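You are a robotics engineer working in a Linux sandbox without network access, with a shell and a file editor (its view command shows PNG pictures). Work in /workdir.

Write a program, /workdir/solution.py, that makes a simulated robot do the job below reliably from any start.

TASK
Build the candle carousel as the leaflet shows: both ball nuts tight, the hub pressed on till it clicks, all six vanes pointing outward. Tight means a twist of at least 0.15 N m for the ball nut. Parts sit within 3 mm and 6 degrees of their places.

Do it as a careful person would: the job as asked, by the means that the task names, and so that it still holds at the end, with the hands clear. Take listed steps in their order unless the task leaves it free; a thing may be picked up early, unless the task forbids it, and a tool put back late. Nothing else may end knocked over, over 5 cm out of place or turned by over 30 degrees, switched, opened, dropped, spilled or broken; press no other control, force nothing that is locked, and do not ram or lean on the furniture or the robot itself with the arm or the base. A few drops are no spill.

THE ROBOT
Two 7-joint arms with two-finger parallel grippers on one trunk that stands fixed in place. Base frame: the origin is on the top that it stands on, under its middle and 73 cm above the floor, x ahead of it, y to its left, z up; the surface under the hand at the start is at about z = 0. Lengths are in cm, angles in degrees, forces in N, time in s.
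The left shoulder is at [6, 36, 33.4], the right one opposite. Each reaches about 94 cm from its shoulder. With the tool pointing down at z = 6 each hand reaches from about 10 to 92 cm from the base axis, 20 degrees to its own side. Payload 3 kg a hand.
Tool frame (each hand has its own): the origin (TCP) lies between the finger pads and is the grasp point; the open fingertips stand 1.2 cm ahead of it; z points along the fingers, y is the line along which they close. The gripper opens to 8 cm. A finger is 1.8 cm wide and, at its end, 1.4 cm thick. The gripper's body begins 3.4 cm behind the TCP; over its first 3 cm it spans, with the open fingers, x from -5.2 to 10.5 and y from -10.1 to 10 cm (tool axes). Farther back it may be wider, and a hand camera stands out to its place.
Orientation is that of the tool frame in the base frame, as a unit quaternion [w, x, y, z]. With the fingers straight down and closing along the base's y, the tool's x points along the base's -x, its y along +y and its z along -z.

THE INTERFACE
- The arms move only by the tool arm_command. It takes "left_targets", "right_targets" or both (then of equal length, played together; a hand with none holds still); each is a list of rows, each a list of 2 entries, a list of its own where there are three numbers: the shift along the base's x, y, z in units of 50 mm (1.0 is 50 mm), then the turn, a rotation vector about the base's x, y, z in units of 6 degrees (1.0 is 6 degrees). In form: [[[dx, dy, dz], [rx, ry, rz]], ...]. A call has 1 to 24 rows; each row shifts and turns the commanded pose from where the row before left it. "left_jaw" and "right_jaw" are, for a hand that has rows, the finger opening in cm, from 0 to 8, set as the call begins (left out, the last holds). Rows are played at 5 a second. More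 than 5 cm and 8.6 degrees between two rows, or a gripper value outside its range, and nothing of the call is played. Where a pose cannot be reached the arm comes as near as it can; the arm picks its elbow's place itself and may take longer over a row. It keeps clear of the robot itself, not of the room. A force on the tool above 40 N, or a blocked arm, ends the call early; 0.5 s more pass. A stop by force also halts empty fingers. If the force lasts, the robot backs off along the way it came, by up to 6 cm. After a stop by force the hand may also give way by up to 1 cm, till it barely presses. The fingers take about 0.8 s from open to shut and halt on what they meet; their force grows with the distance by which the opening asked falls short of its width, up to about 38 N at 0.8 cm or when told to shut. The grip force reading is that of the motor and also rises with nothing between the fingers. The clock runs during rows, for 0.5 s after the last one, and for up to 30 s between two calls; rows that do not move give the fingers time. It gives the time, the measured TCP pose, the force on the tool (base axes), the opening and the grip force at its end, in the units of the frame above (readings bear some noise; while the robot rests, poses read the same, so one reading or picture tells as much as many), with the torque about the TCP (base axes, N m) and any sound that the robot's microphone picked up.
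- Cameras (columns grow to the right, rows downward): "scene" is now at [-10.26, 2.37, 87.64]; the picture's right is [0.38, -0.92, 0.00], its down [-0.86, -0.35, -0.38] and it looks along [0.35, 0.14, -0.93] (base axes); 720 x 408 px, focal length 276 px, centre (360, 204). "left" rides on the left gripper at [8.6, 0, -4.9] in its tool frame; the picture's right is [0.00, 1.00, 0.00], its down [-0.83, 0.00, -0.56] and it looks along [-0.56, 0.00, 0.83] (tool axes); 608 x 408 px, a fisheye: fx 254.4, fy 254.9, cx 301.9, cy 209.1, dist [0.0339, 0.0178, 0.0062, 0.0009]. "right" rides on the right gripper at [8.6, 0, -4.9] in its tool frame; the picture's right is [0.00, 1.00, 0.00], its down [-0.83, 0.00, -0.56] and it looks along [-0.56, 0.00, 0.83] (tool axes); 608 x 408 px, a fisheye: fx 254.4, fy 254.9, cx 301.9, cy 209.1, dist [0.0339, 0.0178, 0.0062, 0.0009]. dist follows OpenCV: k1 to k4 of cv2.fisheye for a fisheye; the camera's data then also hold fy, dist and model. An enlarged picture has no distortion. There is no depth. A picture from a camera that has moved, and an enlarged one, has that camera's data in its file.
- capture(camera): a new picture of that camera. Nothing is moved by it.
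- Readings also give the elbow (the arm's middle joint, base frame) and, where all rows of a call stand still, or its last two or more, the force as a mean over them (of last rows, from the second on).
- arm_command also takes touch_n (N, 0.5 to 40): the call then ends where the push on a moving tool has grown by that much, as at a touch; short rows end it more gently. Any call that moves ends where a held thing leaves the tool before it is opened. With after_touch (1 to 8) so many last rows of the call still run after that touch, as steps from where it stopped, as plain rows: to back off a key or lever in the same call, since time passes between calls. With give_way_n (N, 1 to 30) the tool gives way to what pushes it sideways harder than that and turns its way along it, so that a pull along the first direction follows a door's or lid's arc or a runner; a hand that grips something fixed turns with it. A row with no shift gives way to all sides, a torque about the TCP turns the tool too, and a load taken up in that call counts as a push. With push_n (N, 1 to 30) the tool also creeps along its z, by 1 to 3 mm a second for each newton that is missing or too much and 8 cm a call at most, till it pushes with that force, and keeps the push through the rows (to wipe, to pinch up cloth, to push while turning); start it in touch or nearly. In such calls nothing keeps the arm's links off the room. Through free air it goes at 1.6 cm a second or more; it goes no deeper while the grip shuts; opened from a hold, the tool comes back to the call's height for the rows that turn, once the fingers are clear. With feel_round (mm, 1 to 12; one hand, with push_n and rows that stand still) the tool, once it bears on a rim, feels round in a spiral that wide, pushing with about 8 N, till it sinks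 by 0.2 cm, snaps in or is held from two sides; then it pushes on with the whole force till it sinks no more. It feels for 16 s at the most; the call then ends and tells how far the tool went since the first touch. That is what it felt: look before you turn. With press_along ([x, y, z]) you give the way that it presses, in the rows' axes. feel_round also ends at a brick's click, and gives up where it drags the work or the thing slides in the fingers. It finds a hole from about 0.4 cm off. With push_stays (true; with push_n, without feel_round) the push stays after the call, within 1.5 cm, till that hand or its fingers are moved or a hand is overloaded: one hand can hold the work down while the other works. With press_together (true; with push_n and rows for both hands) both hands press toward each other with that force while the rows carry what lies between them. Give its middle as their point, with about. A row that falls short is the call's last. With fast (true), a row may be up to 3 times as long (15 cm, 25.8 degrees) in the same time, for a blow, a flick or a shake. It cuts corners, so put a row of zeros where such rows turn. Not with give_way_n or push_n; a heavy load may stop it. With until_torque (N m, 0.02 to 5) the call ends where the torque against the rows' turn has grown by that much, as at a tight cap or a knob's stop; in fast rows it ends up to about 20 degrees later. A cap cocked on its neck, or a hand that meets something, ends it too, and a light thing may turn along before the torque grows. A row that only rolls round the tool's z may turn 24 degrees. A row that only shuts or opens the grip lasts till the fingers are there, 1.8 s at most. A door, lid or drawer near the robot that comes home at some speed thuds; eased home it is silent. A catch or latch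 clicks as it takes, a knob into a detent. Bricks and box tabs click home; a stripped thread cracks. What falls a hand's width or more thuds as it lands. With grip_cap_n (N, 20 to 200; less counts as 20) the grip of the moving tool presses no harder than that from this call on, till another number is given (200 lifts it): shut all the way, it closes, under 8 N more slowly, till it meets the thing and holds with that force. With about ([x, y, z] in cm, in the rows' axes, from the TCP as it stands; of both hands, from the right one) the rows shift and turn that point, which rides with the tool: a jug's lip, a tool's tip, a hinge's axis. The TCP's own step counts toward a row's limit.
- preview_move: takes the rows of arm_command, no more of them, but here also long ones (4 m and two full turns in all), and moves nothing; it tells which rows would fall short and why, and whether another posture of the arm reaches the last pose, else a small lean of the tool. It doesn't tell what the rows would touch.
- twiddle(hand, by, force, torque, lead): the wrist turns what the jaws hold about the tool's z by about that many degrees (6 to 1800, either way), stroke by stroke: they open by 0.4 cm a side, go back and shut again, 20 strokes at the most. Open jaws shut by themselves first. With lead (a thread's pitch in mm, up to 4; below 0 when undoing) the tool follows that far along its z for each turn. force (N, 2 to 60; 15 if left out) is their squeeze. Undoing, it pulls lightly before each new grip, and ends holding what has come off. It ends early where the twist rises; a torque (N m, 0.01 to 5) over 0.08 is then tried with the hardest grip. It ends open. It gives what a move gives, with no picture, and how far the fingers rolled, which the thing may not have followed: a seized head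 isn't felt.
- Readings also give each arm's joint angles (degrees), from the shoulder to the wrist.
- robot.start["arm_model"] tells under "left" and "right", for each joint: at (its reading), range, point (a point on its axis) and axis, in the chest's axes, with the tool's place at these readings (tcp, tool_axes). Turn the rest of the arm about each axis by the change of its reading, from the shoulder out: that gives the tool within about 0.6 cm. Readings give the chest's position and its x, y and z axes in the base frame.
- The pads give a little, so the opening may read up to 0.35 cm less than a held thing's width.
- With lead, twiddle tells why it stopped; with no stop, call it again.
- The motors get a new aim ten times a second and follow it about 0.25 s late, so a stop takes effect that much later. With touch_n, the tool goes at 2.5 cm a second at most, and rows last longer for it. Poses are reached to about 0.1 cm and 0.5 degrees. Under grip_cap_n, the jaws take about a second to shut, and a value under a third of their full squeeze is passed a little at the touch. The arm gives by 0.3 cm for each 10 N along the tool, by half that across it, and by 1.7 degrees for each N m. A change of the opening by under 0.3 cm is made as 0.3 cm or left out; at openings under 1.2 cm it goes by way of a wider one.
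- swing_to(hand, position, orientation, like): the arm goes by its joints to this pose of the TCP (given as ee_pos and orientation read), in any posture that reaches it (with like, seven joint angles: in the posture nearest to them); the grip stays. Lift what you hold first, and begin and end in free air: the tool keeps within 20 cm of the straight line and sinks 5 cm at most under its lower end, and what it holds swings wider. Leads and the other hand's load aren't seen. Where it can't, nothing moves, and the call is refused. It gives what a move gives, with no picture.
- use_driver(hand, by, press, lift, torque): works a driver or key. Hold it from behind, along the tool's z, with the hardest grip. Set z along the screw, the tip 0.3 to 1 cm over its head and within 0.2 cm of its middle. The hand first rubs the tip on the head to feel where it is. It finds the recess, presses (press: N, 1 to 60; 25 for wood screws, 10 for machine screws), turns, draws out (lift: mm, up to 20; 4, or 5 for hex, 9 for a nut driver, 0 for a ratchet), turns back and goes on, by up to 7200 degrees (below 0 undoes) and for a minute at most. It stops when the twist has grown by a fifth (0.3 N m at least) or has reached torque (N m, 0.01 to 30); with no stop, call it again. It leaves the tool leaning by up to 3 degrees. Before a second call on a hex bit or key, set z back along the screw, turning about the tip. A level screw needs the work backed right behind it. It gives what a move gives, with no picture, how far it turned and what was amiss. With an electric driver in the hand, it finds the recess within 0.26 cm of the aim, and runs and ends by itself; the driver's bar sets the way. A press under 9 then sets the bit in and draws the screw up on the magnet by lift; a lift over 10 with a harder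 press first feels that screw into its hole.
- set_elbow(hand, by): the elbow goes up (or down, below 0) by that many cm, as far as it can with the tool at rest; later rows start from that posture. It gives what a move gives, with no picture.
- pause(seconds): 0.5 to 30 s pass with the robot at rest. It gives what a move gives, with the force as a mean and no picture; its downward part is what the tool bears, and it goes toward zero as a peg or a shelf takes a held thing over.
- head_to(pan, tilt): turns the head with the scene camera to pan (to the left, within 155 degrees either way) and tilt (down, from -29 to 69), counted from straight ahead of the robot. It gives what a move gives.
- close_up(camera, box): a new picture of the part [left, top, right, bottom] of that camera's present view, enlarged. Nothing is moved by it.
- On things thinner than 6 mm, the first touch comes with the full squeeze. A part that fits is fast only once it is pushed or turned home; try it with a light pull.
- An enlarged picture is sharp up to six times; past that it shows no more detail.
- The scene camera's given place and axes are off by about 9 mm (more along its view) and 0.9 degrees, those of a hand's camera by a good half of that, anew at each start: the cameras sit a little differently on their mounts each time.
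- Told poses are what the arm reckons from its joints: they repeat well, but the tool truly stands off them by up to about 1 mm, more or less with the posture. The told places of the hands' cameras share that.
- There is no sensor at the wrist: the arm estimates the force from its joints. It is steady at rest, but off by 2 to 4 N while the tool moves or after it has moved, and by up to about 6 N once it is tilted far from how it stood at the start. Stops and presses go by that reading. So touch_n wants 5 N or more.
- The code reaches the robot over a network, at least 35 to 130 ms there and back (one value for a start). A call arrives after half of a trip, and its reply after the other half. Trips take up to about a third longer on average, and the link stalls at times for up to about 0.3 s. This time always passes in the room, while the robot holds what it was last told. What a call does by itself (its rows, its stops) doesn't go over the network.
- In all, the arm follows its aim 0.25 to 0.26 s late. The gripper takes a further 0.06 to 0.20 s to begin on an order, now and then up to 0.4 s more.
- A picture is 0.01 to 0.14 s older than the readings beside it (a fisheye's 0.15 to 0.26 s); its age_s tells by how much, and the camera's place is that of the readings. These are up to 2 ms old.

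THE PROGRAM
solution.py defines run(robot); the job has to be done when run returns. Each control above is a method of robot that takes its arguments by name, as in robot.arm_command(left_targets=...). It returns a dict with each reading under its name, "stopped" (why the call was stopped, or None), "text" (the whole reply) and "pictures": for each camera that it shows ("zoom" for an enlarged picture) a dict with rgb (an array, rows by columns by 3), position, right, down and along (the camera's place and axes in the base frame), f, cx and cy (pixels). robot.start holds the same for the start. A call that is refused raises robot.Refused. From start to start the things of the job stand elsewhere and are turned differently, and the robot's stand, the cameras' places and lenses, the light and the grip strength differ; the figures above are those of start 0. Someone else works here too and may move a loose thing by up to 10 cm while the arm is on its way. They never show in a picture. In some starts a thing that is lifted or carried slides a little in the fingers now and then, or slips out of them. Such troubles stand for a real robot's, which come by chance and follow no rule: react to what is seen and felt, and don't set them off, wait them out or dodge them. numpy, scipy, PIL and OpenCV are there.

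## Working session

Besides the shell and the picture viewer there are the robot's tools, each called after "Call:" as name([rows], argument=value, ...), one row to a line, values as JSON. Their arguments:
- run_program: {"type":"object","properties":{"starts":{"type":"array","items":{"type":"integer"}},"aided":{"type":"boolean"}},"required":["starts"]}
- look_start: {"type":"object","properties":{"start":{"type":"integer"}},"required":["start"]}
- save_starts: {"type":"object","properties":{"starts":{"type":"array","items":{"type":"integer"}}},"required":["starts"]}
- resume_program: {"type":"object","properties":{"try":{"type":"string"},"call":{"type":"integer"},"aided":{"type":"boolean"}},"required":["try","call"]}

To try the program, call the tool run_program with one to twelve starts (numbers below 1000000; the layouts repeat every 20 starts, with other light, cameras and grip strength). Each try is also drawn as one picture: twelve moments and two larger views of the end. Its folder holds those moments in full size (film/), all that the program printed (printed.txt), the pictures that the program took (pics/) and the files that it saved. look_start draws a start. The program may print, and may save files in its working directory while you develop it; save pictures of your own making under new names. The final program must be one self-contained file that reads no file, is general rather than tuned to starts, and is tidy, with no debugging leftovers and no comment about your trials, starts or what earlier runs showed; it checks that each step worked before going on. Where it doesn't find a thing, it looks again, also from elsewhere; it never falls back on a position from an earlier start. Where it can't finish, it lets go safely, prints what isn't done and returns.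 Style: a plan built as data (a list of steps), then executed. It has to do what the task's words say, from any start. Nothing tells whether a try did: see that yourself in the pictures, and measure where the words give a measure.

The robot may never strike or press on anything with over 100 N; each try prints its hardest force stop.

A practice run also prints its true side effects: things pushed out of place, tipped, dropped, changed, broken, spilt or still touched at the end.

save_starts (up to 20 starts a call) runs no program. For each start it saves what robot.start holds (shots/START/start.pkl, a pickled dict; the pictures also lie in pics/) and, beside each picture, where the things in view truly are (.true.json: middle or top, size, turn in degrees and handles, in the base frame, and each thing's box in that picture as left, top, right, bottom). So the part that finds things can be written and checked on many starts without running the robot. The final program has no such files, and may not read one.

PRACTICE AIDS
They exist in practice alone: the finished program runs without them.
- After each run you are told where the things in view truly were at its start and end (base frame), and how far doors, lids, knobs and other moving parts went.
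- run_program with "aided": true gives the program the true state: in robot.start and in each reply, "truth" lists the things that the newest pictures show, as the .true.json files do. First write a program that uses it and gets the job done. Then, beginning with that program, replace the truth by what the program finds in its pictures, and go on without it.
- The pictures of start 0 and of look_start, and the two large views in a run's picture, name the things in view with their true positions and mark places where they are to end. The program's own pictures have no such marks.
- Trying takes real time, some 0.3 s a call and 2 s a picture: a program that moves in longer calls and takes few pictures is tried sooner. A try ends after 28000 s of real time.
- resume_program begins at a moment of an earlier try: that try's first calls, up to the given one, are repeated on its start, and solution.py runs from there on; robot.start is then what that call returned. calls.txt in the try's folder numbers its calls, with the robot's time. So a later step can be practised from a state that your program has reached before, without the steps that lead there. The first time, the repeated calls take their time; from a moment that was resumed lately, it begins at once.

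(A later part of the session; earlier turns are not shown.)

```bash
cd /workdir && cat src/70_plan.py src/80_run.py src/20_vision.py
```

```text
# ---------------------------------------------------------------------------- the plan

def seats(places, yaw=0.0):
    return [upright(at, yaw) for at in places]


CUP_DEPTH, PIN_DEPTH = 0.8, 1.45
SPINDLE_LEVEL = FOOT_TOP - PIN_DEPTH + SPINDLE_TOP
BEAM_LEVEL = FOOT_TOP + PILLAR.top
NUT_LEVEL = BEAM_LEVEL + BEAM.top
HUB_BORE = 1.25
RODS = (-ROD_OFFSET, ROD_OFFSET)

SET_TEALIGHT = Step(
    "set a tealight in its recess", TEALIGHT, FOOT, seats((x, y, FOOT_TOP - CUP_DEPTH) for x, y in CUPS), CUP_DEPTH,
    [Grasp((0, 0, 1.05), 3.8, tilt, cost=abs(tilt) / 20) for tilt in (0, -15, 15, -30, -45)])
SET_TURNTABLE = Step(
    "stand the turntable's pin in the foot", TURNTABLE, FOOT, seats([(0, 0, FOOT_TOP - PIN_DEPTH)], 90), PIN_DEPTH,
    [Grasp((0, 0, 15.1), 0.6, play=2.4)])
SET_TREE = Step(
    "stand a tree in the turntable", TREE, TURNTABLE,
    seats((x, 0, DISC_TOP - TREE_PEG) for x in (-TREE_OFFSET, TREE_OFFSET)), TREE_PEG,
    [Grasp((0, 0, z), 2.5, tilt, cost=cost) for z, tilt, cost in ((1.25, -55, 0), (1.3, -57.5, 0.1), (1.4, -60, 0.2))],
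    detour=spin_turntable, bearable=2.0)
SET_PILLAR = Step(
    "slide a pillar over a rod", PILLAR, FOOT, seats((x, 0, FOOT_TOP) for x in RODS), ROD_TOP - FOOT_TOP,
    [Grasp((0, 0, 9.2), 2.58, tilt, cost=abs(tilt) / 15) for tilt in (0, -15, 15, -30)])
SET_BEAM = Step(
    "lay the beam over the spindle and the rods", BEAM, FOOT, seats([(0, 0, BEAM_LEVEL)]), ROD_TOP - BEAM_LEVEL,
    [Grasp((side * x, 0, 0.25), 2.8, tilt, (yaw + 90 - 90 * side,), cost + abs(tilt) / 15)
     for x, yaw, cost in ((4.2, 0, 0), (3.4, 0, 0.2), (5.0, 0, 0.2), (6.6, 180, 0.5), (8.0, 180, 0.8))
     for side in (1, -1) for tilt in (0, -20)],
    over_spindle=True)
SCREW_NUT = Step(
    "screw a ball nut tight", NUT, FOOT, seats((x, 0, NUT_LEVEL) for x in RODS), ROD_TOP - NUT_LEVEL,
    [Grasp((0, 0, 0.45), 2.4)], "screw",
    braces=[Grasp((side * 8.2, 0, -0.3), 2.74, tilt, (90 + 90 * side,), abs(tilt - 35) / 30, 1.7)
            for side in (1, -1) for tilt in (25, 35, 45, 55)]
    + [Grasp((side * ROD_OFFSET, 0, 1.2), 0.55, tilt, tuple(90 + 90 * side + np.arange(-60, 61, 15)), 0.5, 1.7)
       for side in (1, -1) for tilt in (25, 35, 45, 55)],
    corner=21, detour=swivel_carousel, bearable=0.7)
PRESS_HUB = Step(
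    "press the hub on the spindle", HUB, TURNTABLE, seats([(0, 0, SPINDLE_TOP - HUB_BORE)]), HUB_BORE,
    [Grasp((0, 0, 0.3), 5.7, tilt, cost=abs(tilt) / 10) for tilt in (0, -15, 15)], "press")
SHUNT_VANE = Step(
    "move a vane to a handier slot of its rack", VANE, RACK_SLOT, [np.eye(4)], VANE_TAB,
    [Grasp((1.0, 0, VANE_TAB + 0.25), 0.78, tilt, (180,), abs(tilt + 48) / 20, 1.2) for tilt in (-48, -54, -42)])
SET_VANE = Step(
    "plug a vane into the hub", VANE, HUB,
    [upright(heading(yaw) * SLOT_OFFSET + Z * (HUB_TOP - VANE_TAB), yaw) for yaw in np.arange(0, 360, 60.0)], VANE_TAB,
    [Grasp((1.2, 0, VANE_TAB + 0.25), 0.78, tilt, (yaw,), abs(tilt) / 20 + yaw / 90, 1.2)
     for yaw, tilts in ((0, (0, -15, 15, -25, -36)), (180, (0, 15, -15, 22))) for tilt in tilts],
    corner=21, detour=shunt_vane, leaves=RACK_SLOT)

PLAN = ([SET_TEALIGHT] * 4 + [SET_TURNTABLE] + [SET_TREE] * 2 + [SET_PILLAR] * 2 + [SET_BEAM] + [SCREW_NUT] * 2
        + [PRESS_HUB] + [SET_VANE] * 6)


def put_away(planner):
    """Leaves nothing in the fingers and takes both hands out of the way."""
    job = planner.job
    moves = [job.give_up] if job else []
    moves += [move for arm in planner.cell.arms for move in (arm.withdraw, arm.park)]
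    for move in moves:
        try:
            move()
        except (Failed, planner.cell.robot.Refused) as failure:
            print(failure)


def run(robot):
    cell = Cell(robot)
    planner = Planner(cell)
    try:
        cell.take_stock()
        work_through(planner, PLAN)
    except (Failed, robot.Refused) as failure:
        print(f"stopped: {failure}")
    put_away(planner)
    left = undone(cell, PLAN)
    for step in dict.fromkeys(left):
        print(f"not done: {step.text} ({left.count(step)} to go)")
    if not left:
        print("the carousel is built")

# ---------------------------------------------------------------------------- pictures

def camera_axes(picture):
    return Rotation.from_matrix(np.column_stack([picture["right"], picture["down"], picture["along"]])).as_matrix()


class View:
    """A picture with its camera. The camera's pose is the told one, put right by its mounting error."""

    def __init__(self, picture, told, mounting, blinds=()):
        self.told, self.camera = told, told @ mounting
        self.focal = np.array([picture["f"], picture.get("fy", picture["f"])])
        self.dist = picture.get("dist")
        self.centre = np.array([picture["cx"], picture["cy"]]) - 0.5
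        self.rgb = picture["rgb"]
        self.size = np.array(self.rgb.shape[1::-1])
        self.blinds, self.load = blinds, []
        self.cache = {}

    @property
    def eye(self):
        return self.camera[:3, 3]

    def project(self, points):
        local = (points - self.eye) @ self.camera[:3, :3]
        if self.dist is None:
            return local[..., :2] / np.maximum(local[..., 2:], 1e-3) * self.focal + self.centre
        off_axis = norm(local[..., :2]) + 1e-9
        angle = np.arctan2(off_axis, local[..., 2])
        bent = angle * np.polyval([*self.dist[::-1], 1], angle ** 2)
        return local[..., :2] * (bent / off_axis)[..., None] * self.focal + self.centre

    def shows(self, points, border=3):
        """Which points lie in the picture and are not behind the hand."""
        pixels = self.project(points)
        seen = ((pixels > border) & (pixels < self.size - 1 - border)).all(-1)
        if self.dist is not None:
            seen &= norm(pixels - self.centre) < 0.46 * self.size[0]
        for middle, half in self.blinds:
            start = place(inverse(middle), self.eye)
            way = place(inverse(middle), points) - start + 1e-9
            near, far = (-half - 0.1 - start) / way, (half + 0.1 - start) / way
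            enter, leave = np.minimum(near, far).max(-1), np.maximum(near, far).min(-1)
            seen &= ~((enter < leave) & (enter < 1) & (leave > 0))
        return seen

    def pixels_per_cm(self, point):
        toward = unit(point - self.eye)
        sideways = unit(np.cross(toward, self.camera[:3, 1]))
        return norm(self.project(point + 0.1 * sideways) - self.project(point)) * 10

    def sample(self, image, pixels):
        flat = pixels.reshape(-1, 2).astype(np.float32)
        padded = np.zeros((-(-len(flat) // 1000) * 1000, 2), np.float32)
        padded[:len(flat)] = flat
        values = cv2.remap(image, padded.reshape(-1, 1000, 2), None, cv2.INTER_LINEAR,
                           borderMode=cv2.BORDER_REPLICATE)
        return values.reshape(-1, *image.shape[2:])[:len(flat)].reshape(*pixels.shape[:-1], *image.shape[2:])

    def tones(self, blur):
        """Brightness and two colour differences, weighted so that colour edges stand out from shadows."""
        if blur not in self.cache:
            mix = np.array([[0.33, 0.34, 0.33], [1.2, -1.2, 0], [0.6, 0.6, -1.2]], np.float32)
            self.cache = {blur: cv2.GaussianBlur(self.rgb.astype(np.float32) @ mix.T, (0, 0), blur)}
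        return self.cache[blur]


def outline(view, shape, frame, others=()):
    """The edges of a shape that show in the view, as points and directions in the shape's frame."""
    rows = shape.edges
    toward = place(inverse(frame), view.eye) - rows[:, :3]
    one, other = (np.sum(rows[:, k:k + 3] * toward, 1) > 0 for k in (6, 9))
    chosen = (one != other) | (one & (rows[:, 12] > 0))
    points, tangents, toward = rows[chosen, :3], rows[chosen, 3:6], toward[chosen]
    world = place(frame, points)
    steps = np.minimum(np.r_[0.2:3:0.2, 3:28:0.5], norm(toward)[:, None])
    rays = points[:, None] + unit(toward)[:, None] * steps[..., None]
    hidden = shape.holds(rays).any(1) | (world[:, 2] < -0.5) | ~view.shows(world)
    for thing in [*others, *view.load]:
        hidden |= thing.kind.shape.holds(place(inverse(thing.frame) @ frame, rays)).any(1)
    return points[~hidden], tangents[~hidden]


def edge_normals(view, points, tangents):
    pixels = view.project(points)
    along = unit(view.project(points + 0.01 * tangents) - pixels)
    return pixels, along, along[..., ::-1] * (1, -1)


def contrast(step, level):
    """How clearly a step between two tones is an edge, from 0 to 1."""
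    strength = norm(step) / (1.5 + 0.03 * level)
    return strength ** 2 / (strength ** 2 + 1.5)


def nearest_edges(view, points, tangents, reach):
    """Where the picture has an edge across each point, within reach pixels; its normal and weight."""
    pixels, along, normals = edge_normals(view, points, tangents)
    steps = np.arange(-reach - 1, reach + 1.01, 0.5)
    strip = pixels[:, None] + steps[:, None] * normals[:, None]
    tones = np.mean([view.sample(view.tones(0.8), strip + k * along[:, None]) for k in (-1.5, 0, 1.5)], 0)
    change, steps = tones[:, 2:] - tones[:, :-2], steps[1:-1]
    slope = norm(change)
    peaks = (slope[:, 1:-1] >= slope[:, 2:]) & (slope[:, 1:-1] >= slope[:, :-2])
    merit = peaks * slope[:, 1:-1] * np.exp(-(steps[1:-1] / reach) ** 2)
    rows, best = np.arange(len(points)), merit.argmax(1) + 1
    before, at, after = (slope[rows, best + k] for k in (-1, 0, 1))
    offset = steps[best] + np.clip(0.25 * (before - after) / np.minimum(before - 2 * at + after, -1e-6), -0.5, 0.5)
    weights = contrast(change[rows, best], tones[rows, best + 1, 0]) * (merit.max(1) > 0)
    return pixels + offset[:, None] * normals, normals, weights


def edge_score(view, points, tangents, blur):
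    """How well the picture's edges follow each of many sets of points, from 0 to 1."""
    pixels, along, normals = edge_normals(view, points, tangents)
    tones = view.tones(blur)
    a, b, c, d = (view.sample(tones, pixels + blur * way) for way in (normals, -normals, along, -along))
    across, lengthwise = norm(a - b) ** 2, norm(c - d) ** 2
    return (contrast((a - b) / 2, a[..., 0]) * np.maximum(across - lengthwise, 0) / (across + lengthwise + 1e-6)).mean(-1)


@dataclass
class Freedom:
    """How a pose may differ from the one expected: shifts and turns about a pivot, with their likely sizes."""
    pivot: np.ndarray
    spread: np.ndarray
    search: np.ndarray

    def apply(self, change, frame):
        return self.pivot @ pose(change[:3], turn(change[3:])) @ inverse(self.pivot) @ frame


def resting(frame, search, swing=0.0, lift=0.1, lean=0.2):
    """The freedom of a thing that stands about there. The lean may be given about its x and y apart."""
    return Freedom(upright(frame[:3, 3], yaw_of(frame)), np.r_[search, search, lift, lean * np.ones(2), swing],
                   np.array([search, search, lift * (lift > 0.3), 0, 0, swing]))


@dataclass
class Sighting:
    frame: np.ndarray
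    match: float

    def sure(self, thing):
        """The pose, if the pictures bear it out."""
        if self.match < 0.3:
            raise Failed(f"the {thing.kind.name} is not where it was")
        return self.frame


def coarse_search(view, shape, frame, freedom, others):
    """The change of pose, out of a grid within the freedom's search range, that best meets the edges."""
    points, tangents = outline(view, shape, frame, others)
    if len(points) < 12:
        return np.zeros(6)
    every = -(-len(points) // 140)
    local = inverse(freedom.pivot) @ frame
    points, tangents = place(local, points[::every]), tangents[::every] @ local[:3, :3].T
    scale = view.pixels_per_cm(place(freedom.pivot, points.mean(0)))
    lever = np.r_[1, 1, 1, [np.radians(norm(np.cross(axis, points)).mean()) for axis in (X, Y, Z)]]
    spans = freedom.search * lever * scale
    step = 1.5
    while np.prod(2 * np.ceil(spans / step) + 1) > 2500:
        step *= 1.15
    centres = [np.zeros(6)]
    while True:
        ticks = [np.arange(-n, n + 1) * step / scale / arm for n, arm in zip(np.ceil(spans / step), lever)]
        changes = np.vstack([centre + np.array(list(itertools.product(*ticks))) for centre in centres])
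        axes = freedom.pivot[:3, :3] @ turn(changes[:, 3:])
        moved = points @ axes.transpose(0, 2, 1) + place(freedom.pivot, changes[:, :3])[:, None]
        scores = edge_score(view, moved, tangents @ axes.transpose(0, 2, 1), round(max(1.0, 0.6 * step) * 2) / 2)
        scores -= 0.02 * np.sum((changes / np.maximum(freedom.search, 1e-6)) ** 2, 1)
        if step <= 1.5:
            return changes[scores.argmax()]
        centres = changes[np.argsort(-scores)[:6]]
        spans, step = np.minimum(spans, step / 2), step / 2


def fit(views, shape, frame, freedom, others=()):
    """The pose near the expected one in which the shape's edges meet those of the pictures."""
    values = np.r_[coarse_search(views[0], shape, frame, freedom, others), 0.0]
    match = 0.0
    for reach in (5, 4, 3, 2.5, 2):
        now, found = freedom.apply(values[:6], frame), []
        for view in views:
            points, tangents = outline(view, shape, now, others)
            if len(points) >= 12:
                found.append((view, points, *nearest_edges(view, place(now, points), tangents @ now[:3, :3].T, reach)))
        if not found:
            return Sighting(frame, 0.0)
        middle = found[0][1].mean(0)

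        def misses(trial):
            """The last value lets the thing look a little larger or smaller than it is known to be."""
            moved = freedom.apply(trial[:6], frame)
            return np.concatenate([
                np.sum((view.project(place(moved, points + (points - middle) * trial[6] / 100)) - pixels) * normals, 1)
                for view, points, pixels, normals, _ in found])

        weights = np.concatenate([item[-1] for item in found])
        values = settle(misses, values, weights, np.r_[freedom.spread, SIZE_DOUBT], reach / 4)
        match = np.mean(weights * (abs(misses(values)) < 1.2))
    return Sighting(freedom.apply(values[:6], frame), match)


SIZE_DOUBT = 0.3


def plainest(sightings):
    """The first of the sightings that is about as good as the best."""
    sightings = list(sightings)
    return next(one for one in sightings if one.match > max(other.match for other in sightings) - 0.06)


def settle(misses, values, weights, spread, tolerance):
    """Robust least squares for values that are expected near zero; those with no spread stay zero."""
    values, free = values.copy(), np.flatnonzero(spread)
    miss = misses(values)
    slopes = np.column_stack([(misses(values + 1e-3 * np.eye(len(values))[k]) - miss) / 1e-3 for k in free])
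    step = np.zeros(len(free))
    for _ in range(6):
        trust = weights / (1 + ((miss + slopes @ step) / tolerance) ** 2) * 25 / len(miss) / 0.4 ** 2
        stiffness = slopes.T @ (slopes * trust[:, None]) + np.diag(spread[free] ** -2.0)
        step = -np.linalg.solve(stiffness, slopes.T @ (trust * miss) + values[free] / spread[free] ** 2)
    values[free] += step
    return values
```

```bash
cd /workdir && cat src/25_find.py src/27_cal.py src/30_kin.py; cat dev/hooks.py; cat tools/r.sh
```

```text
# ---------------------------------------------------------------------------- finding things

GRAIN = 0.25
TABLE = np.stack(np.meshgrid(np.arange(0, 70, GRAIN), np.arange(-54, 64, GRAIN), [0.0], indexing="ij"), -1)[:, :, 0]

# Each colour, relative to the table's grey: its hue, the hue's tolerance, its least and its most strength.
COLOURS = {"brown": (47, 9, 0.36, 2), "pale": (66, 14, 0.2, 0.4), "tan": (59, 7, 0.42, 2), "red": (0, 25, 0.22, 9),
           "green": (130, 35, 0.25, 9), "paper": (50, 40, 0.05, 9)}


def rise(value, low, high):
    return np.clip((value - low) / (high - low), 0, 1)


def tints(view):
    """Log brightness, and the logs of red over green and green over blue."""
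    logs = np.log(cv2.GaussianBlur(view.rgb.astype(np.float32), (0, 0), 0.7) + 8)
    return logs @ np.array([[1 / 3, 1 / 3, 1 / 3], [1, -1, 0], [0, 1, -1]], np.float32).T


def table_grey(view):
    spots = TABLE[50:200:4, 70:400:4].reshape(-1, 3)
    pixels = view.project(spots[view.shows(spots)])
    return np.median(view.sample(tints(view), pixels)[view.sample(view.rgb, pixels).max(1) < 235], 0)[1:]


def likeness(view, colour):
    """How much each pixel is of that colour, from 0 to 1. White counts by how it outshines its surroundings."""
    tint = tints(view)
    a, b = np.moveaxis(tint[..., 1:] - view.grey, -1, 0).astype(np.float32)
    strength = np.hypot(a, b)
    if colour == "white":
        surroundings = cv2.medianBlur((tint[..., 0] * 40).astype(np.uint8), 101) / np.float32(40)
        headroom = np.clip(0.8 * (np.log(np.float32(263)) - surroundings), 0.1, 0.3)
        return rise((tint[..., 0] - surroundings) / headroom, 0.17, 1) * rise(strength, 0.26, 0.16)
    hue, tolerance, least, most = COLOURS[colour]
    off_hue = abs(wrap(np.degrees(np.arctan2(b, a)) - hue))
    return (rise(strength, 0.6 * least, 1.1 * least) * rise(strength, 1.2 * most, 0.95 * most)
            * rise(off_hue, 1.6 * tolerance, 0.8 * tolerance))


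def usable(view, screens):
    """The pixels of a wide view that show the table's things: not the rim, a screen or a glaring patch."""
    mask = np.zeros(view.rgb.shape[:2], np.uint8)
    cv2.circle(mask, tuple(int(v) for v in view.centre), int(0.46 * view.size[0]), 1, -1)
    for middle, half in [*view.blinds, *screens]:
        ticks = [np.linspace(-size, size, 2 + int(size / 2)) for size in half + 0.2]
        grid = view.project(place(middle, np.stack(np.meshgrid(*ticks, indexing="ij"), -1))).astype(np.int32)
        for i, j, k in np.ndindex(*np.subtract(grid.shape[:3], 1)):
            corners = grid[i:i + 2, j:j + 2, k:k + 2].reshape(-1, 2)
            if abs(corners - view.centre).max() < view.size[0]:
                cv2.fillConvexPoly(mask, cv2.convexHull(corners), 0)
    mask[[0, -1]] = 0
    return mask * rise(cv2.medianBlur(view.rgb[..., 1].copy(), 101).astype(np.float32), 250, 190)


class Survey:
    """Wide views of the table, laid flat over each other."""

    def __init__(self, views, screens):
        self.views, self.maps = views, {}
        self.masks = [usable(view, screens) for view in views]
        for view in views:
            view.grey = table_grey(view)

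    def weight(self, view, mask, spots):
        toward = view.eye - spots
        return view.sample(mask, view.project(spots)) * (toward[..., 2] / norm(toward) ** 2 * 40) ** 2

    def best_views(self, point, count=3):
        weights = [self.weight(view, mask, point[None])[0] for view, mask in zip(self.views, self.masks)]
        return [self.views[k] for k in np.argsort(weights)[::-1][:count] if weights[k] > 0.2 * max(weights)]

    def flat(self, colour, height):
        """How much the table's grid, raised to that height, shows that colour."""
        if colour not in self.maps:
            self.maps[colour] = [likeness(view, colour) for view in self.views]
        spots, total, weight = TABLE + Z * height, 0, 0.01
        for view, mask, image in zip(self.views, self.masks, self.maps[colour]):
            share = self.weight(view, mask, spots)
            total, weight = total + share * view.sample(image, view.project(spots)), weight + share
        return (total / weight).astype(np.float32)

    def candidates(self, kind, stance, count):
        """Poses at which the table shows a patch like the part in that stance, the likeliest first."""
        flat = np.mean([self.flat(kind.colour, height) for height in stance.faces], 0)
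        scores = [cv2.filter2D(flat, -1, footprint(kind.shape, upright((0, 0, 0), yaw) @ stance.frame),
                               borderType=cv2.BORDER_CONSTANT) for yaw in stance.yaws]
        best, which = np.max(scores, 0), np.argmax(scores, 0)
        peaks = np.argwhere((best == cv2.dilate(best, np.ones((11, 11)))) & (best > 0.12))
        peaks = sorted(map(tuple, peaks), key=lambda peak: -best[peak])[:count]
        return [(best[peak], upright(TABLE[peak], stance.yaws[which[peak]]) @ stance.frame) for peak in peaks]

    def rated(self, kind, count, known):
        """What may be things of a kind, apart from the known ones, as (merit, thing); the likeliest first."""
        rated = []
        for stance in kind.stances:
            for score, frame in self.candidates(kind, stance, count + 5):
                views = self.best_views(place(frame, kind.shape.cloud.mean(0)))
                if views and not any(overlap(Thing(kind, frame), thing) for thing in known):
                    swing = 5 if len(stance.yaws) > 1 else kind.repeat / 2
                    sighting = fit(views, kind.shape, frame, resting(frame, 0.6, swing, stance.lift, stance.lean), known)
                    rated.append((score * sighting.match, Thing(kind, sighting.frame)))
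        return sorted(rated, key=lambda item: -item[0])

    def find(self, kind, count, known, least=0.45):
        """Up to so many things of a kind, apart from the known ones, that show at least that share of their usual merit."""
        found = []
        for merit, thing in self.rated(kind, count, known):
            if merit > least * kind.merit and len(found) < count and not any(overlap(thing, other) for other in found):
                found.append(thing)
        return found

    def stands(self, apart_from):
        """Points on the tops of the low wooden racks and holders."""
        patches = cv2.morphologyEx((self.flat("tan", STAND_HEIGHT) > 0.55).astype(np.uint8), cv2.MORPH_OPEN, np.ones((3, 3)))
        points = TABLE[::2, ::2][patches[::2, ::2] > 0] + Z * STAND_HEIGHT
        for thing in apart_from:
            points = points[cKDTree(thing.cloud()[:, :2]).query(points[:, :2])[0] > 0.6]
        return points


STAND_HEIGHT = 1.4


def footprint(shape, frame):
    """A filter for the table's grid: the mean within a shape seen from above, less that in a ring round it."""
    reach = int(norm(place(frame, shape.cloud)[:, :2]).max() / GRAIN) + 6
    inside = np.zeros((2 * reach + 1, 2 * reach + 1), np.uint8)
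    for solid in shape.solids:
        cells = place(frame @ solid.frame, solid.surface(1.0))[:, 1::-1] / GRAIN + reach
        cv2.fillConvexPoly(inside, cv2.convexHull(np.round(cells).astype(np.int32)), 1)
    depth, distance = (cv2.distanceTransform(mask, cv2.DIST_L2, 3) for mask in (inside, 1 - inside))
    within, ring = (depth > 1.2) & (depth < 10), (distance > 0.5) & (distance < 3.5)
    return (within / within.sum() - ring / ring.sum()).astype(np.float32)


def overlap(one, other):
    """Whether the middle of one thing lies in the other, as seen from above."""
    def covers(a, b):
        return norm(a.cloud()[:, :2] - b.cloud()[:, :2].mean(0)).min() < 0.8
    return covers(one, other) or covers(other, one)


def mounting_error(views, foot):
    """How a hand camera sits off its told place, and the foot's pose, from views of the foot all round."""
    for search, lift, lean in ((2.0, 1.0, 0.6), (0.3, 0.3, 0.3)):
        seen = []
        for view in views:
            sighting = fit([view], FOOT.shape, foot, resting(foot, search, 2 * search, lift, lean))
            if sighting.match > 0.3:
                points = outline(view, FOOT.shape, sighting.frame)[0]
                seen.append((view, points, view.project(place(sighting.frame, points))))
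        if len(seen) < 3:
            raise Failed("the foot did not show clearly enough to check the camera")
        freedom = resting(foot, 2.0, 5.0, 0.15, 0.1)

        def misses(values):
            frame = freedom.apply(values[6:], foot)
            for view in views:
                view.camera = view.told @ pose(values[:3], turn(values[3:6]))
            return np.concatenate([(view.project(place(frame, points)) - pixels).ravel() for view, points, pixels in seen])

        values = np.zeros(12)
        for tolerance in (50, 10, 3):
            values = settle(misses, values, 1.0, np.r_[0.5, 0.5, 1, 0.6, 0.6, 0.6, freedom.spread], tolerance)
        misses(values)
        foot = freedom.apply(values[6:], foot)
    return pose(values[:3], turn(values[3:6])), foot

# ---------------------------------------------------------------------------- kinematics

class Chain:
    """The joints of one arm. All methods work on many postures at once."""

    def __init__(self, model, chest):
        self.at = np.array(model["at"], float)
        self.low, self.high = np.array(model["range"], float).T
        self.points = place(chest, model["point"])
        self.axes = unit(np.array(model["axis"]) @ chest[:3, :3].T)
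        self.tool = chest @ pose(model["tcp"], Rotation.from_matrix(np.array(model["tool_axes"]).T).as_matrix())
        self.shoulder = self.points[0]
        self.outward = np.sign(self.shoulder[1])

    def forward(self, joints):
        """The tool's poses, and a point on each joint's axis with that axis."""
        joints = np.atleast_2d(joints)
        axes, origin = np.tile(np.eye(3), (len(joints), 1, 1)), np.zeros((len(joints), 3))
        points, directions = [], []
        for point, axis, angle in zip(self.points, self.axes, (joints - self.at).T):
            points.append(axes @ point + origin)
            directions.append(axes @ axis)
            axes = axes @ turn(angle[:, None] * axis)
            origin = points[-1] - axes @ point
        tools = np.tile(np.eye(4), (len(joints), 1, 1))
        tools[:, :3, :3] = axes @ self.tool[:3, :3]
        tools[:, :3, 3] = axes @ self.tool[:3, 3] + origin
        return tools, np.stack(points, 1), np.stack(directions, 1)

    def solve(self, tools, seeds, rounds=40):
        """Postures near the seeds that reach the poses, kept off the joints' ends; and which do reach."""
        joints = np.array(np.broadcast_to(seeds, (len(tools), 7)), float)
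        for done in range(rounds + 1):
            now, points, axes = self.forward(joints)
            miss = np.concatenate([
                (tools[:, :3, 3] - now[:, :3, 3]) / 30,
                np.radians(turn_vector(tools[:, :3, :3] @ now[:, :3, :3].transpose(0, 2, 1)))], 1)
            if done == rounds:
                return joints, norm(miss) < 0.004
            rates = np.concatenate([np.cross(axes, now[:, None, :3, 3] - points) / 30, axes], 2)
            back = rates @ np.linalg.inv(rates.transpose(0, 2, 1) @ rates + 1e-4 * np.eye(6))
            ease = 0.3 * (np.clip(joints, self.low + JOINT_EASE, self.high - JOINT_EASE) - joints)
            ease = ease * (done < rounds - 4)
            ease -= np.einsum("nij,nkj,nk->ni", back, rates, ease)
            step = np.degrees(np.einsum("nij,nj->ni", back, miss)) + ease
            step *= np.minimum(1, 20 / (abs(step).max(1, keepdims=True) + 1e-9))
            joints = np.clip(joints + step, self.low + 1, self.high - 1)

    def room(self, joints):
        """How far the postures are from the joints' ends, as a share of the ease wanted."""
        return (np.minimum(joints - self.low, self.high - joints) / JOINT_EASE).min(-1)


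JOINT_EASE = np.array([15, 15, 15, 10, 15, 12, 15], float)


# ======== development hooks
import pickle, time, traceback, base64, zlib
np.set_printoptions(precision=2,suppress=True,linewidth=170)
LAST=[None]
WATCH=('nut','hub')
LOGF=open('log.txt','w'); NCALL=[0]; NVIEW=[0]; T0=time.time()
def say(*a): print(*[round(float(x),2) if isinstance(x,(float,np.floating)) else x for x in a],file=LOGF,flush=True)
def dump(d):
    with open('shots.pkl','ab') as f: pickle.dump(d,f)
def keep(view,tag,**kw):
    d=dict(view.__dict__); d['cache']={}; d['load']=[]; d['rgb']=cv2.imencode('.png',view.rgb)[1]
    dump(dict(tag=tag,view=d,**kw))
STD=('left_','right_','t:','chest','head pan','left joints','right joints')
def extra(r): return [l[:170] for l in r['text'].split('\n') if l and not l.startswith(STD)]
def st(a,tag=''):
    r=a.cell.reading; h=a.side
    say(tag,'t',r['t'],a.tool[:3,3],'F',a.force,'T',r[h+'_wrist_torque'],'gap',a.gap,r[h+'_grip_force'],extra(r))
class Proxy:
    def __init__(s,r): s.r=r; s.start=r.start; s.Refused=r.Refused
    def __getattr__(s,name):
        f=getattr(s.r,name)
        def g(**k):
            try: r=f(**k)
            except s.Refused as e: say('  REFUSED',name,str(e)[:200],np.round(k.get('like',[])),LAST[0] and LAST[0].get(k.get('hand','left')+'_joint angles')); raise
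            NCALL[0]+=1
            if 'left_joint angles' in r: LAST[0]=r
            h=k.get('hand') or ('left' if 'left_targets' in k else 'right' if 'right_targets' in k else None)
            if r.get('truth'):
                with open('truth.pkl','ab') as tf: pickle.dump((NCALL[0],r['truth']),tf)
            if name=='preview_move':
                if 'fall short' in r['text']: say('  #%d preview'%NCALL[0],r['text'][:300])
            elif h:
                o={a:b for a,b in k.items() if a not in('hand','left_targets','right_targets','position','orientation','like')}
                say('  #%d'%NCALL[0],name[:5],h[0],len(k.get(h+'_targets',[])),o or '','t',r['t'],np.array(r[h+'_ee_pos']),'F',np.array(r[h+'_wrist_force']).round(1),'g',r[h+'_finger_gap'],(r['stopped'] or '')[8:80],[l for l in extra(r) if l.startswith('heard') or 'short' in l] or '',('T %.2f'%r[h+'_wrist_torque'][2]) if 'until_torque' in k or len(k.get(h+'_targets',[]))==12 else '')
            return r
        return g
_look=Arm.look
def look(s,points=None):
    v=_look(s,points); v.id=NVIEW[0]; NVIEW[0]+=1; keep(v,'v',side=s.side,tool=s.tool,gap=s.gap,call=NCALL[0]); return v
Arm.look=look
_fit=fit; QUIET=[True]; FITS=[]
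def fit(views,shape,frame,freedom,others=()):
    s=_fit(views,shape,frame,freedom,others)
    if not QUIET[0]:
        name=[k.name for k in (*KIT,LEAFLET,RACK_SLOT) if k.shape is shape]; name=name[0] if name else '?'
        say('  fit',name,[v.id for v in views],'m',s.match,s.frame[:3,3],'d',s.frame[:3,3]-frame[:3,3],turn_vector(s.frame[:3,:3]@frame[:3,:3].T).round(1),'lean',lean_of(s.frame))
        with open('fits.pkl','ab') as f: pickle.dump(dict(name=name,ids=[v.id for v in views],start=frame,frame=s.frame,match=s.match,freedom=dict(freedom.__dict__),others=[(o.kind.name,o.frame) for o in [*others,*views[0].load]],parts=[([k.name for k in KIT if k.shape is sh][0],fr) for sh,fr in getattr(shape,'parts',[])]),f)
    return s
_find=Survey.find
def find(s,*a,**k):
    q=QUIET[0]; QUIET[0]=True; r=_find(s,*a,**k); QUIET[0]=q
    say('  found',[(t.kind.name,*t.position.round(1).tolist(),round(yaw_of(t.frame)),round(lean_of(t.frame))) for t in r]); return r
Survey.find=find
_choose=Planner.choose
def choose(s,*a,**k):
    t=time.process_time(); w=_choose(s,*a,**k)
    if not w: say('WAY none',time.process_time()-t); return w
    ty=lambda T: round(np.degrees(np.arctan2(-T[0,1],T[1,1])))
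    say('WAY',w.thing.kind.name,w.thing.position,w.arm.side,'tilt',w.grasp.tilt,'yaws',ty(w.pick.tool),ty(w.put.tool),'cost',w.cost,w.pick.cost,w.put.cost,w.pick.joints.round(),w.put.joints.round(),'cpu',time.process_time()-t); return w
Planner.choose=choose
_screw=Job.screw
def screw(s):
    try: return _screw(s)
    finally: say('TURNS',s.arm.side,s.turns)
Job.screw=screw
_recover=Job.recover; NREC=[0]
def recover(s,f):
    say('TROUBLE',f); NREC[0]+=1; save_state(s.cell,'r%d'%NREC[0]); return _recover(s,f)
Job.recover=recover
def save_state(cell,tag):
    s={k:v for k,v in cell.robot.start.items() if k!='pictures'}
    s['pictures']={a.side:{**a.lens,'rgb':a.lens['rgb'].shape} for a in cell.arms}
    d=dict(start=s,ncall=NCALL[0],reading={k:v for k,v in cell.reading.items() if k not in('pictures','arm_model')},
        things=[(t.kind.name,t.frame,cell.things.index(t.carrier) if t.carrier else None) for t in cell.things],seats=[t.seat for t in cell.things],stands=cell.stands,
        arms=[(a.mounting,cell.things.index(a.held) if a.held in cell.things else None,a.grip) for a in cell.arms])
    pickle.dump(d,open(f'state_{tag}.pkl','wb')); say('STATE',tag,'call',NCALL[0],'real',round(time.time()-T0))
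def restore(robot,d):
    s=d['start']
    for p in s['pictures'].values():
        if isinstance(p['rgb'],tuple): p['rgb']=np.zeros(p['rgb'],np.uint8)
    robot.start=s; cell=Cell(robot); cell.reading=d['reading']; NCALL[0]=d['ncall']
    K={k.name:k for k in (*KIT,LEAFLET,RACK_SLOT)}
    cell.things=[Thing(K[n],f) for n,f,c in d['things']]
    for t,(n,f,c) in zip(cell.things,d['things']): t.carrier=None if c is None else cell.things[c]
    cell.stands=d['stands']; cell.floor=0.0; cell.first_yaw=yaw_of(cell.things[0].frame)
    for k,t in enumerate(cell.things):
        if 'seats' in d: t.seat=d['seats'][k]
        elif t.carrier:
            rel=inverse(t.carrier.frame)@t.frame; st=[s for s in PLAN if s.kind is t.kind][0]
            s0=min(st.seats,key=lambda s:norm(s[:3,3]-rel[:3,3])); t.seat=s0 if t.kind is VANE else upright(s0[:3,3],yaw_of(rel))
    for a,(m,h,g) in zip(cell.arms,d['arms']): a.mounting=m; a.held=None if h is None else cell.things[h]; a.grip=g; a.held_gap=a.gap
    return cell
_undone=undone; DONE=[None]
def undone(cell,plan):
    r=_undone(cell,plan); k=len(plan)-len(r)
    if k!=DONE[0] and cell.things: DONE[0]=k; save_state(cell,k)
    return r
_stock=Cell.take_stock
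def take_stock(cell):
    if 'STATE' not in globals(): _stock(cell)
    QUIET[0]=False
Cell.take_stock=take_stock
_print=print
def print(*a,**k):
    if not k: say('SAID',*a)
    _print(*a,**k)
_run=run; _Cell=Cell
def run(robot):
    global Cell,PLAN
    robot=Proxy(robot)
    if 'STATE' in globals():
        cell=restore(robot,pickle.loads(zlib.decompress(base64.b64decode(STATE)))); Cell=lambda r: cell
        if 'tweak' in globals(): tweak(cell)
    PLAN=PLAN[:UPTO]
    try: _run(robot)
    except Exception: say(traceback.format_exc()); raise
    say('END cpu',time.process_time())
UPTO=19
#!/bin/bash
# r.sh upto [run state [extra.py]]
(echo "UPTO=$1"; [ -n "$4" ] && cat $4) > /tmp/e.py; /workdir/tools/b.sh /tmp/e.py $2 $3
```

```bash
cd /workdir && ls runs | tail -14; grep -n "TURNS\|TROUBLE" runs/050_start63/log.txt | head; grep -n "until_torque" runs/050_start63/log.txt | cut -c1-200 | head -40
```

```text
048_start38
049_start38
050_start60
050_start62
050_start63
050_start66
050_start67
050_start68
050_start69
050_start71
050_start72
050_start73
050_start75
050_start78
578:TURNS right 6.29
580:TROUBLE the fingers lost the ball nut
643:TROUBLE the ball nut met something over its seat
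694:TROUBLE the ball nut met something over its seat
746:TROUBLE the ball nut met something over its seat
795:TROUBLE the ball nut sits askew in the fingers
807:TROUBLE the ball nut met something over its seat
861:TROUBLE the ball nut met something over its seat
560:  #498 arm_c r 24 {'until_torque': 0.22} t 812.7 [30.69 -2.31 15.82] F [-0.6  0.4  0.2] g 2.45   T 0.07
561:  #499 arm_c r 1 {'until_torque': 0.22} t 813.5 [30.7  -2.3  15.82] F [-0.9 -0.1 -0.1] g 2.45   T 0.09
566:  #504 arm_c r 24 {'until_torque': 0.22} t 826.2 [30.77 -2.35 15.7 ] F [-0.7 -1.3  0.5] g 2.45   T 0.23
567:  #505 arm_c r 1 {'until_torque': 0.22} t 827.7 [30.76 -2.32 15.71] F [-0.1 -2.6  0.6] g 2.45   T 0.16
572:  #510 arm_c r 24 {'until_torque': 0.22} t 838.1 [30.67 -2.78 15.64] F [ 1.8 -1.6  1.4] g 2.31 in row 11 (right hand): the torque grew by the amount asked; the command  T 0.12
575:  #513 arm_c r 16 {'until_torque': 0.22} t 841.5 [30.61 -3.12 15.65] F [ 1.  -6.   1.5] g 1.84 in row 3 (right hand): the torque grew by the amount asked; the commande  T 0.20
```

```bash
cd /workdir && for s in 60 62 66 67 69 71 72 73 75; do echo $s; grep  "until_torque\|TURNS" runs/050_start$s/log.txt | sed -E 's/.*arm_c ([lr]) ([0-9]+) .*until_torque.*g ([0-9.]+) *(.*) T (.*)/\1\2 \5 \4/' | cut -c1-22 | tr '\n' '|' ; echo; done
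```

```text
60
r24 0.07 |r1 0.10 |r24 0.21 |r1 0.23 |r24 0.30 in row 9 (rig|r18 0.35 in row 2 (rig|r24 0.11 in row 3 (rig|r24 0.23 in row 3 (rig|TURNS right 6.15|l24 -0.05 |l24 -0.03 |l24 0.00 in row 16 (le|l10 0.00 |l24 -0.17 in row 3 (le|l24 -0.14 in row 2 (le|l24 -0.09 in row 2 (le|TURNS left 6.4|
62
r24 0.08 |r1 0.08 |r24 0.04 in row 20 (ri|r24 -0.10 in row 12 (r|r16 -0.13 in row 2 (ri|r24 -0.18 in row 2 (ri|r24 -0.11 in row 2 (ri|TURNS right 6.15|l24 -0.07 |l24 -0.03 |l24 -0.04 in row 20 (l|l24 -0.17 in row 3 (le|l24 -0.09 in row 2 (le|l24 -0.21 in row 2 (le|TURNS left 6.27|
66
r24 -0.12 |r1 -0.11 |r24 -0.11 |r1 -0.07 |r24 -0.03 in row 15 (r|r12 -0.10 in row 5 (ri|r9 -0.32 in row 2 (rig|r15 -0.26 in row 2 (ri|r14 -0.18 in row 2 (ri|TURNS right 6.36|l23 -0.24 |l23 -0.20 |l23 -0.18 in row 5 (le|l24 -0.33 in row 9 (le|l17 -0.19 in row 3 (le|l24 -0.22 in row 3 (le|l24 -0.23 in row 2 (le|TURNS left 6.16|
67
r24 -0.32 |r1 -0.32 |r24 -0.15 in row 19 (r|r8 0.18 in row 2 (righ|r14 0.08 in row 2 (rig|r14 0.02 in row 2 (rig|TURNS right 6.15|l24 -0.05 |l24 -0.05 |l24 -0.03 in row 19 (l|l8 0.00 in row 8 (left|l24 -0.06 in row 3 (le|l24 -0.21 in row 2 (le|l24 -0.16 in row 3 (le|TURNS left 6.38|
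69
r24 -0.13 |r2 -0.14 |r24 -0.11 |r1 -0.09 |r24 0.02 in row 3 (rig|r24 -0.04 in row 14 (r|r18 0.03 in row 2 (rig|r24 -0.22 in row 3 (ri|r24 -0.18 in row 2 (ri|TURNS right 6.24|l24 0.15 |l1 0.15 |l24 0.21 |l24 0.21 in row 15 (le|l11 -0.03 in row 7 (le|l24 0.14 in row 3 (lef|l24 0.04 in row 2 (lef|l24 -0.13 in row 2 (le|TURNS left 6.4|
71
r24 0.15 in row 5 (rig|r21 0.03 |r24 0.03 |r1 0.10 |r24 0.24 in row 9 (rig|r18 0.13 in row 2 (rig|r24 0.11 in row 2 (rig|r24 -0.08 in row 2 (ri|TURNS right 6.04|l23 0.00 |l23 0.10 |l23 0.02 in row 9 (lef|l17 0.05 in row 5 (lef|l24 -0.12 in row 3 (le|l24 0.11 in row 2 (lef|TURNS left 6.29|
72
r24 -0.04 |r1 -0.02 |r24 0.00 in row 21 (ri|r24 -0.05 in row 3 (ri|r24 -0.03 in row 2 (ri|r24 -0.01 in row 2 (ri|TURNS right 6.12|l24 0.18 in row 14 (le|l13 0.04 |l24 0.07 in row 3 (lef|l22 0.08 |l24 0.05 in row 19 (le|l8 0.16 in row 3 (left|l24 -0.12 in row 4 (le|l24 -0.12 in row 2 (le|TURNS left 6.19|
73
r24 0.06 |r1 0.06 |r24 0.07 |r1 0.08 |r24 -0.02 in row 8 (ri|r19 0.23 in row 2 (rig|r24 0.08 in row 9 (rig|r15 0.02 in row 2 (rig|r24 0.07 in row 2 (rig|r24 -0.10 in row 3 (ri|TURNS right 6.32|l24 0.02 in row 11 (le|l16 -0.10 |l24 -0.05 |l1 -0.06 |l24 -0.08 in row 18 (l|l8 -0.20 in row 3 (lef|l24 -0.14 in row 2 (le|l24 0.01 in row 2 (lef|TURNS left 6.45|
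75
r24 0.11 |r1 0.11 |r24 0.03 |r1 0.02 |r24 0.05 in row 5 (rig|r21 0.05 in row 2 (rig|r24 -0.11 in row 3 (ri|r24 0.08 in row 2 (rig|TURNS right 6.07|l24 -0.16 |l24 -0.07 |l24 -0.05 in row 16 (l|l11 -0.15 in row 8 (le|l24 -0.14 in row 3 (le|l24 -0.04 in row 3 (le|l24 -0.08 in row 3 (le|TURNS left 6.45|
```

```bash
cd /workdir && sed -n 520,582p runs/050_start63/log.txt | cut -c1-190
```

```text
  #458 arm_c l 3  t 738.2 [32.62 13.3  15.02] F [ 0.4  2.7 -0.6] g 2.21   
  #459 arm_c l 2 {'left_jaw': 1.15} t 739.6 [32.62 13.3  15.02] F [ 0.5  2.8 -0.5] g 1.12   
  #460 arm_c r 2 {'right_jaw': 0.0} t 740.8 [30.76 -2.26 16.19] F [-0.4  1.  -0.4] g 2.41   
  #461 arm_c r 1  t 741.6 [30.76 -2.26 16.19] F [-0.7  0.6 -0.2] g 2.41   
  #462 arm_c r 7  t 743.5 [30.76 -2.24 16.15] F [-0.6  0.3  0. ] g 2.41   
  #463 arm_c r 2 {'right_jaw': 3.2} t 744.7 [30.73 -2.24 16.15] F [-0.8  0.8  0.1] g 3.2   
  #464 arm_c r 13  t 747.9 [30.75 -2.19 16.17] F [-1.2  1.1 -0.6] g 3.2   
  #465 arm_c r 2  t 748.8 [30.78 -2.3  16.13] F [-1.4  1.3 -0.4] g 3.2   
  #466 arm_c r 2 {'right_jaw': 0.0} t 750.0 [30.77 -2.3  16.12] F [-1.8  1.  -0.6] g 2.48   
  #467 arm_c r 1  t 750.8 [30.77 -2.3  16.12] F [-1.7  1.  -0.7] g 2.48   
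  #468 arm_c r 13  t 754.0 [30.79 -2.34 16.03] F [-3.2 -0.1  0.2] g 2.48   
  #469 arm_c r 2 {'right_jaw': 3.2} t 755.1 [30.79 -2.34 16.03] F [-2.3  0.4  0.2] g 3.2   
  #470 arm_c r 13  t 758.3 [30.79 -2.34 16.02] F [-0.9  0.9  0.6] g 3.2   
  #471 arm_c r 2  t 759.3 [30.77 -2.18 16.16] F [-1.5  0.6  0.4] g 3.2   
  #472 arm_c r 2 {'right_jaw': 0.0} t 760.6 [30.78 -2.19 16.16] F [-1.5  0.7  0.5] g 2.38   
  #473 arm_c r 1  t 761.4 [30.78 -2.19 16.16] F [-2.   0.2  2.9] g 2.38   
  #474 arm_c r 13  t 764.6 [30.79 -2.21 16.08] F [0.7 1.5 0.3] g 2.38   
  #475 arm_c r 2 {'right_jaw': 3.2} t 765.8 [30.79 -2.21 16.07] F [-0.3  0.9  0.2] g 3.2   
  #476 arm_c r 13  t 769.0 [30.77 -2.18 16.06] F [0.1 1.6 0.3] g 3.2   
  #477 arm_c r 2  t 769.9 [30.74 -2.28 16.07] F [-0.2  2.1  0.2] g 3.2   
  #478 arm_c r 2 {'right_jaw': 0.0} t 771.1 [30.75 -2.28 16.07] F [-0.2  1.6  0.1] g 2.45   
  #479 arm_c r 1  t 771.9 [30.75 -2.28 16.06] F [-0.9  0.8  3. ] g 2.45   
  #480 arm_c r 13  t 775.0 [30.73 -2.27 15.96] F [-1.1  0.1  1. ] g 2.41   
  #481 arm_c r 2 {'right_jaw': 3.2} t 776.2 [30.73 -2.27 15.96] F [-0.6 -0.2  0.1] g 3.23   
  #482 arm_c r 13  t 779.4 [30.71 -2.23 15.94] F [-0.3  1.1  1.3] g 3.23   
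  #483 arm_c r 2  t 780.4 [30.84 -2.33 15.93] F [-0.7  1.5  1. ] g 3.23   
  #484 arm_c r 2 {'right_jaw': 0.0} t 781.7 [30.82 -2.32 15.92] F [-1.3  1.6  0.8] g 2.48   
  #485 arm_c r 1  t 782.5 [30.82 -2.32 15.92] F [-1.3  0.5  3. ] g 2.48   
  #486 arm_c r 13  t 785.7 [30.84 -2.33 15.83] F [-0.3  0.9  0.8] g 2.48   
  #487 arm_c r 2 {'right_jaw': 3.2} t 786.9 [30.84 -2.33 15.83] F [0.3 0.9 0.6] g 3.2   
  #488 arm_c r 13  t 790.0 [30.82 -2.29 15.81] F [ 0.2 -0.5 -0.2] g 3.2   
  #489 arm_c r 2  t 791.0 [30.7  -2.32 15.9 ] F [ 0.4 -0.1 -0.9] g 3.2   
  #490 arm_c r 2 {'right_jaw': 0.0} t 792.1 [30.7  -2.33 15.9 ] F [ 0.5 -0.9 -0.6] g 2.38   
  #491 arm_c r 1  t 792.9 [30.7  -2.33 15.9 ] F [-0.2 -1.2  1.8] g 2.38   
  #492 arm_c r 13  t 796.1 [30.69 -2.31 15.83] F [-0.6  0.1  1.6] g 2.38   
  #493 arm_c r 2 {'right_jaw': 3.2} t 797.3 [30.69 -2.31 15.83] F [-0.7 -0.3  1.6] g 3.2   
  #494 arm_c r 13  t 800.4 [30.76 -2.28 15.78] F [-0.6  0.2 -0.2] g 3.2   
  #495 arm_c r 2  t 801.4 [30.76 -2.3  15.88] F [-0.2  0.  -0.5] g 3.2   
  #496 arm_c r 2 {'right_jaw': 0.0} t 802.6 [30.76 -2.3  15.88] F [-0.5  0.5 -0.4] g 2.48   
  #497 arm_c l 2 {'left_jaw': 0.0} t 803.8 [32.62 13.3  15.02] F [ 0.6  2.5 -0.3] g 0.54   
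  #498 arm_c r 24 {'until_torque': 0.22} t 812.7 [30.69 -2.31 15.82] F [-0.6  0.4  0.2] g 2.45   T 0.07
  #499 arm_c r 1 {'until_torque': 0.22} t 813.5 [30.7  -2.3  15.82] F [-0.9 -0.1 -0.1] g 2.45   T 0.09
  #500 arm_c r 2 {'right_jaw': 3.2} t 815.4 [30.7  -2.23 15.86] F [-0.6  0.5  0.5] g 3.26   
  #501 arm_c r 13  t 818.5 [30.74 -2.23 15.84] F [-0.3  0.6  0.7] g 3.26   
  #502 arm_c r 2  t 819.5 [30.73 -2.35 15.74] F [-0.2  0.9  0.6] g 3.26   
  #503 arm_c r 2 {'right_jaw': 0.0} t 820.7 [30.72 -2.35 15.74] F [-1.   1.1  0.9] g 2.48   
  #504 arm_c r 24 {'until_torque': 0.22} t 826.2 [30.77 -2.35 15.7 ] F [-0.7 -1.3  0.5] g 2.45   T 0.23
  #505 arm_c r 1 {'until_torque': 0.22} t 827.7 [30.76 -2.32 15.71] F [-0.1 -2.6  0.6] g 2.45   T 0.16
  #506 arm_c r 2 {'right_jaw': 3.2} t 829.6 [30.68 -2.3  15.73] F [0.1 0.3 0. ] g 3.16   
  #507 arm_c r 13  t 832.8 [30.76 -2.26 15.73] F [0.3 0.3 0.1] g 3.16   
  #508 arm_c r 2  t 833.8 [30.77 -2.27 15.72] F [0.1 0.2 0.2] g 3.16   
  #509 arm_c r 2 {'right_jaw': 0.0} t 835.0 [30.78 -2.28 15.72] F [0.4 0.  0.1] g 2.38   
  #510 arm_c r 24 {'until_torque': 0.22} t 838.1 [30.67 -2.78 15.64] F [ 1.8 -1.6  1.4] g 2.31 in row 11 (right hand): the torque grew by the amount asked; the command  T 0.12
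  #511 arm_c r 2 {'right_jaw': 3.2} t 839.3 [30.63 -2.68 15.64] F [0.6 0.9 0.8] g 3.23   
  #512 arm_c r 2 {'right_jaw': 0.0} t 840.5 [30.64 -2.73 15.64] F [ 0.4 -2.2  1.5] g 2.38   
  #513 arm_c r 16 {'until_torque': 0.22} t 841.5 [30.61 -3.12 15.65] F [ 1.  -6.   1.5] g 1.84 in row 3 (right hand): the torque grew by the amount asked; the commande  T 0.20
  #514 arm_c r 2 {'right_jaw': 3.2} t 842.6 [30.6  -2.92 15.64] F [ 0.5  0.6 -0.1] g 3.23   
  #515 arm_c r 2 {'right_jaw': 0.0} t 844.1 [30.62 -3.15 15.6 ] F [ 0.6 -1.   0. ] g 0.0 in row 2 (right hand): the held thing left the tool; the commanded pose   
TURNS right 6.29
SAID the fingers lost the ball nut; trying again
TROUBLE the fingers lost the ball nut
STATE r1 call 515 real 1855
  #517 arm_c r 2 {'right_jaw': 3.8} t 847.1 [30.62 -3.15 15.59] F [-0.2  0.6  0. ] g 3.81   
```

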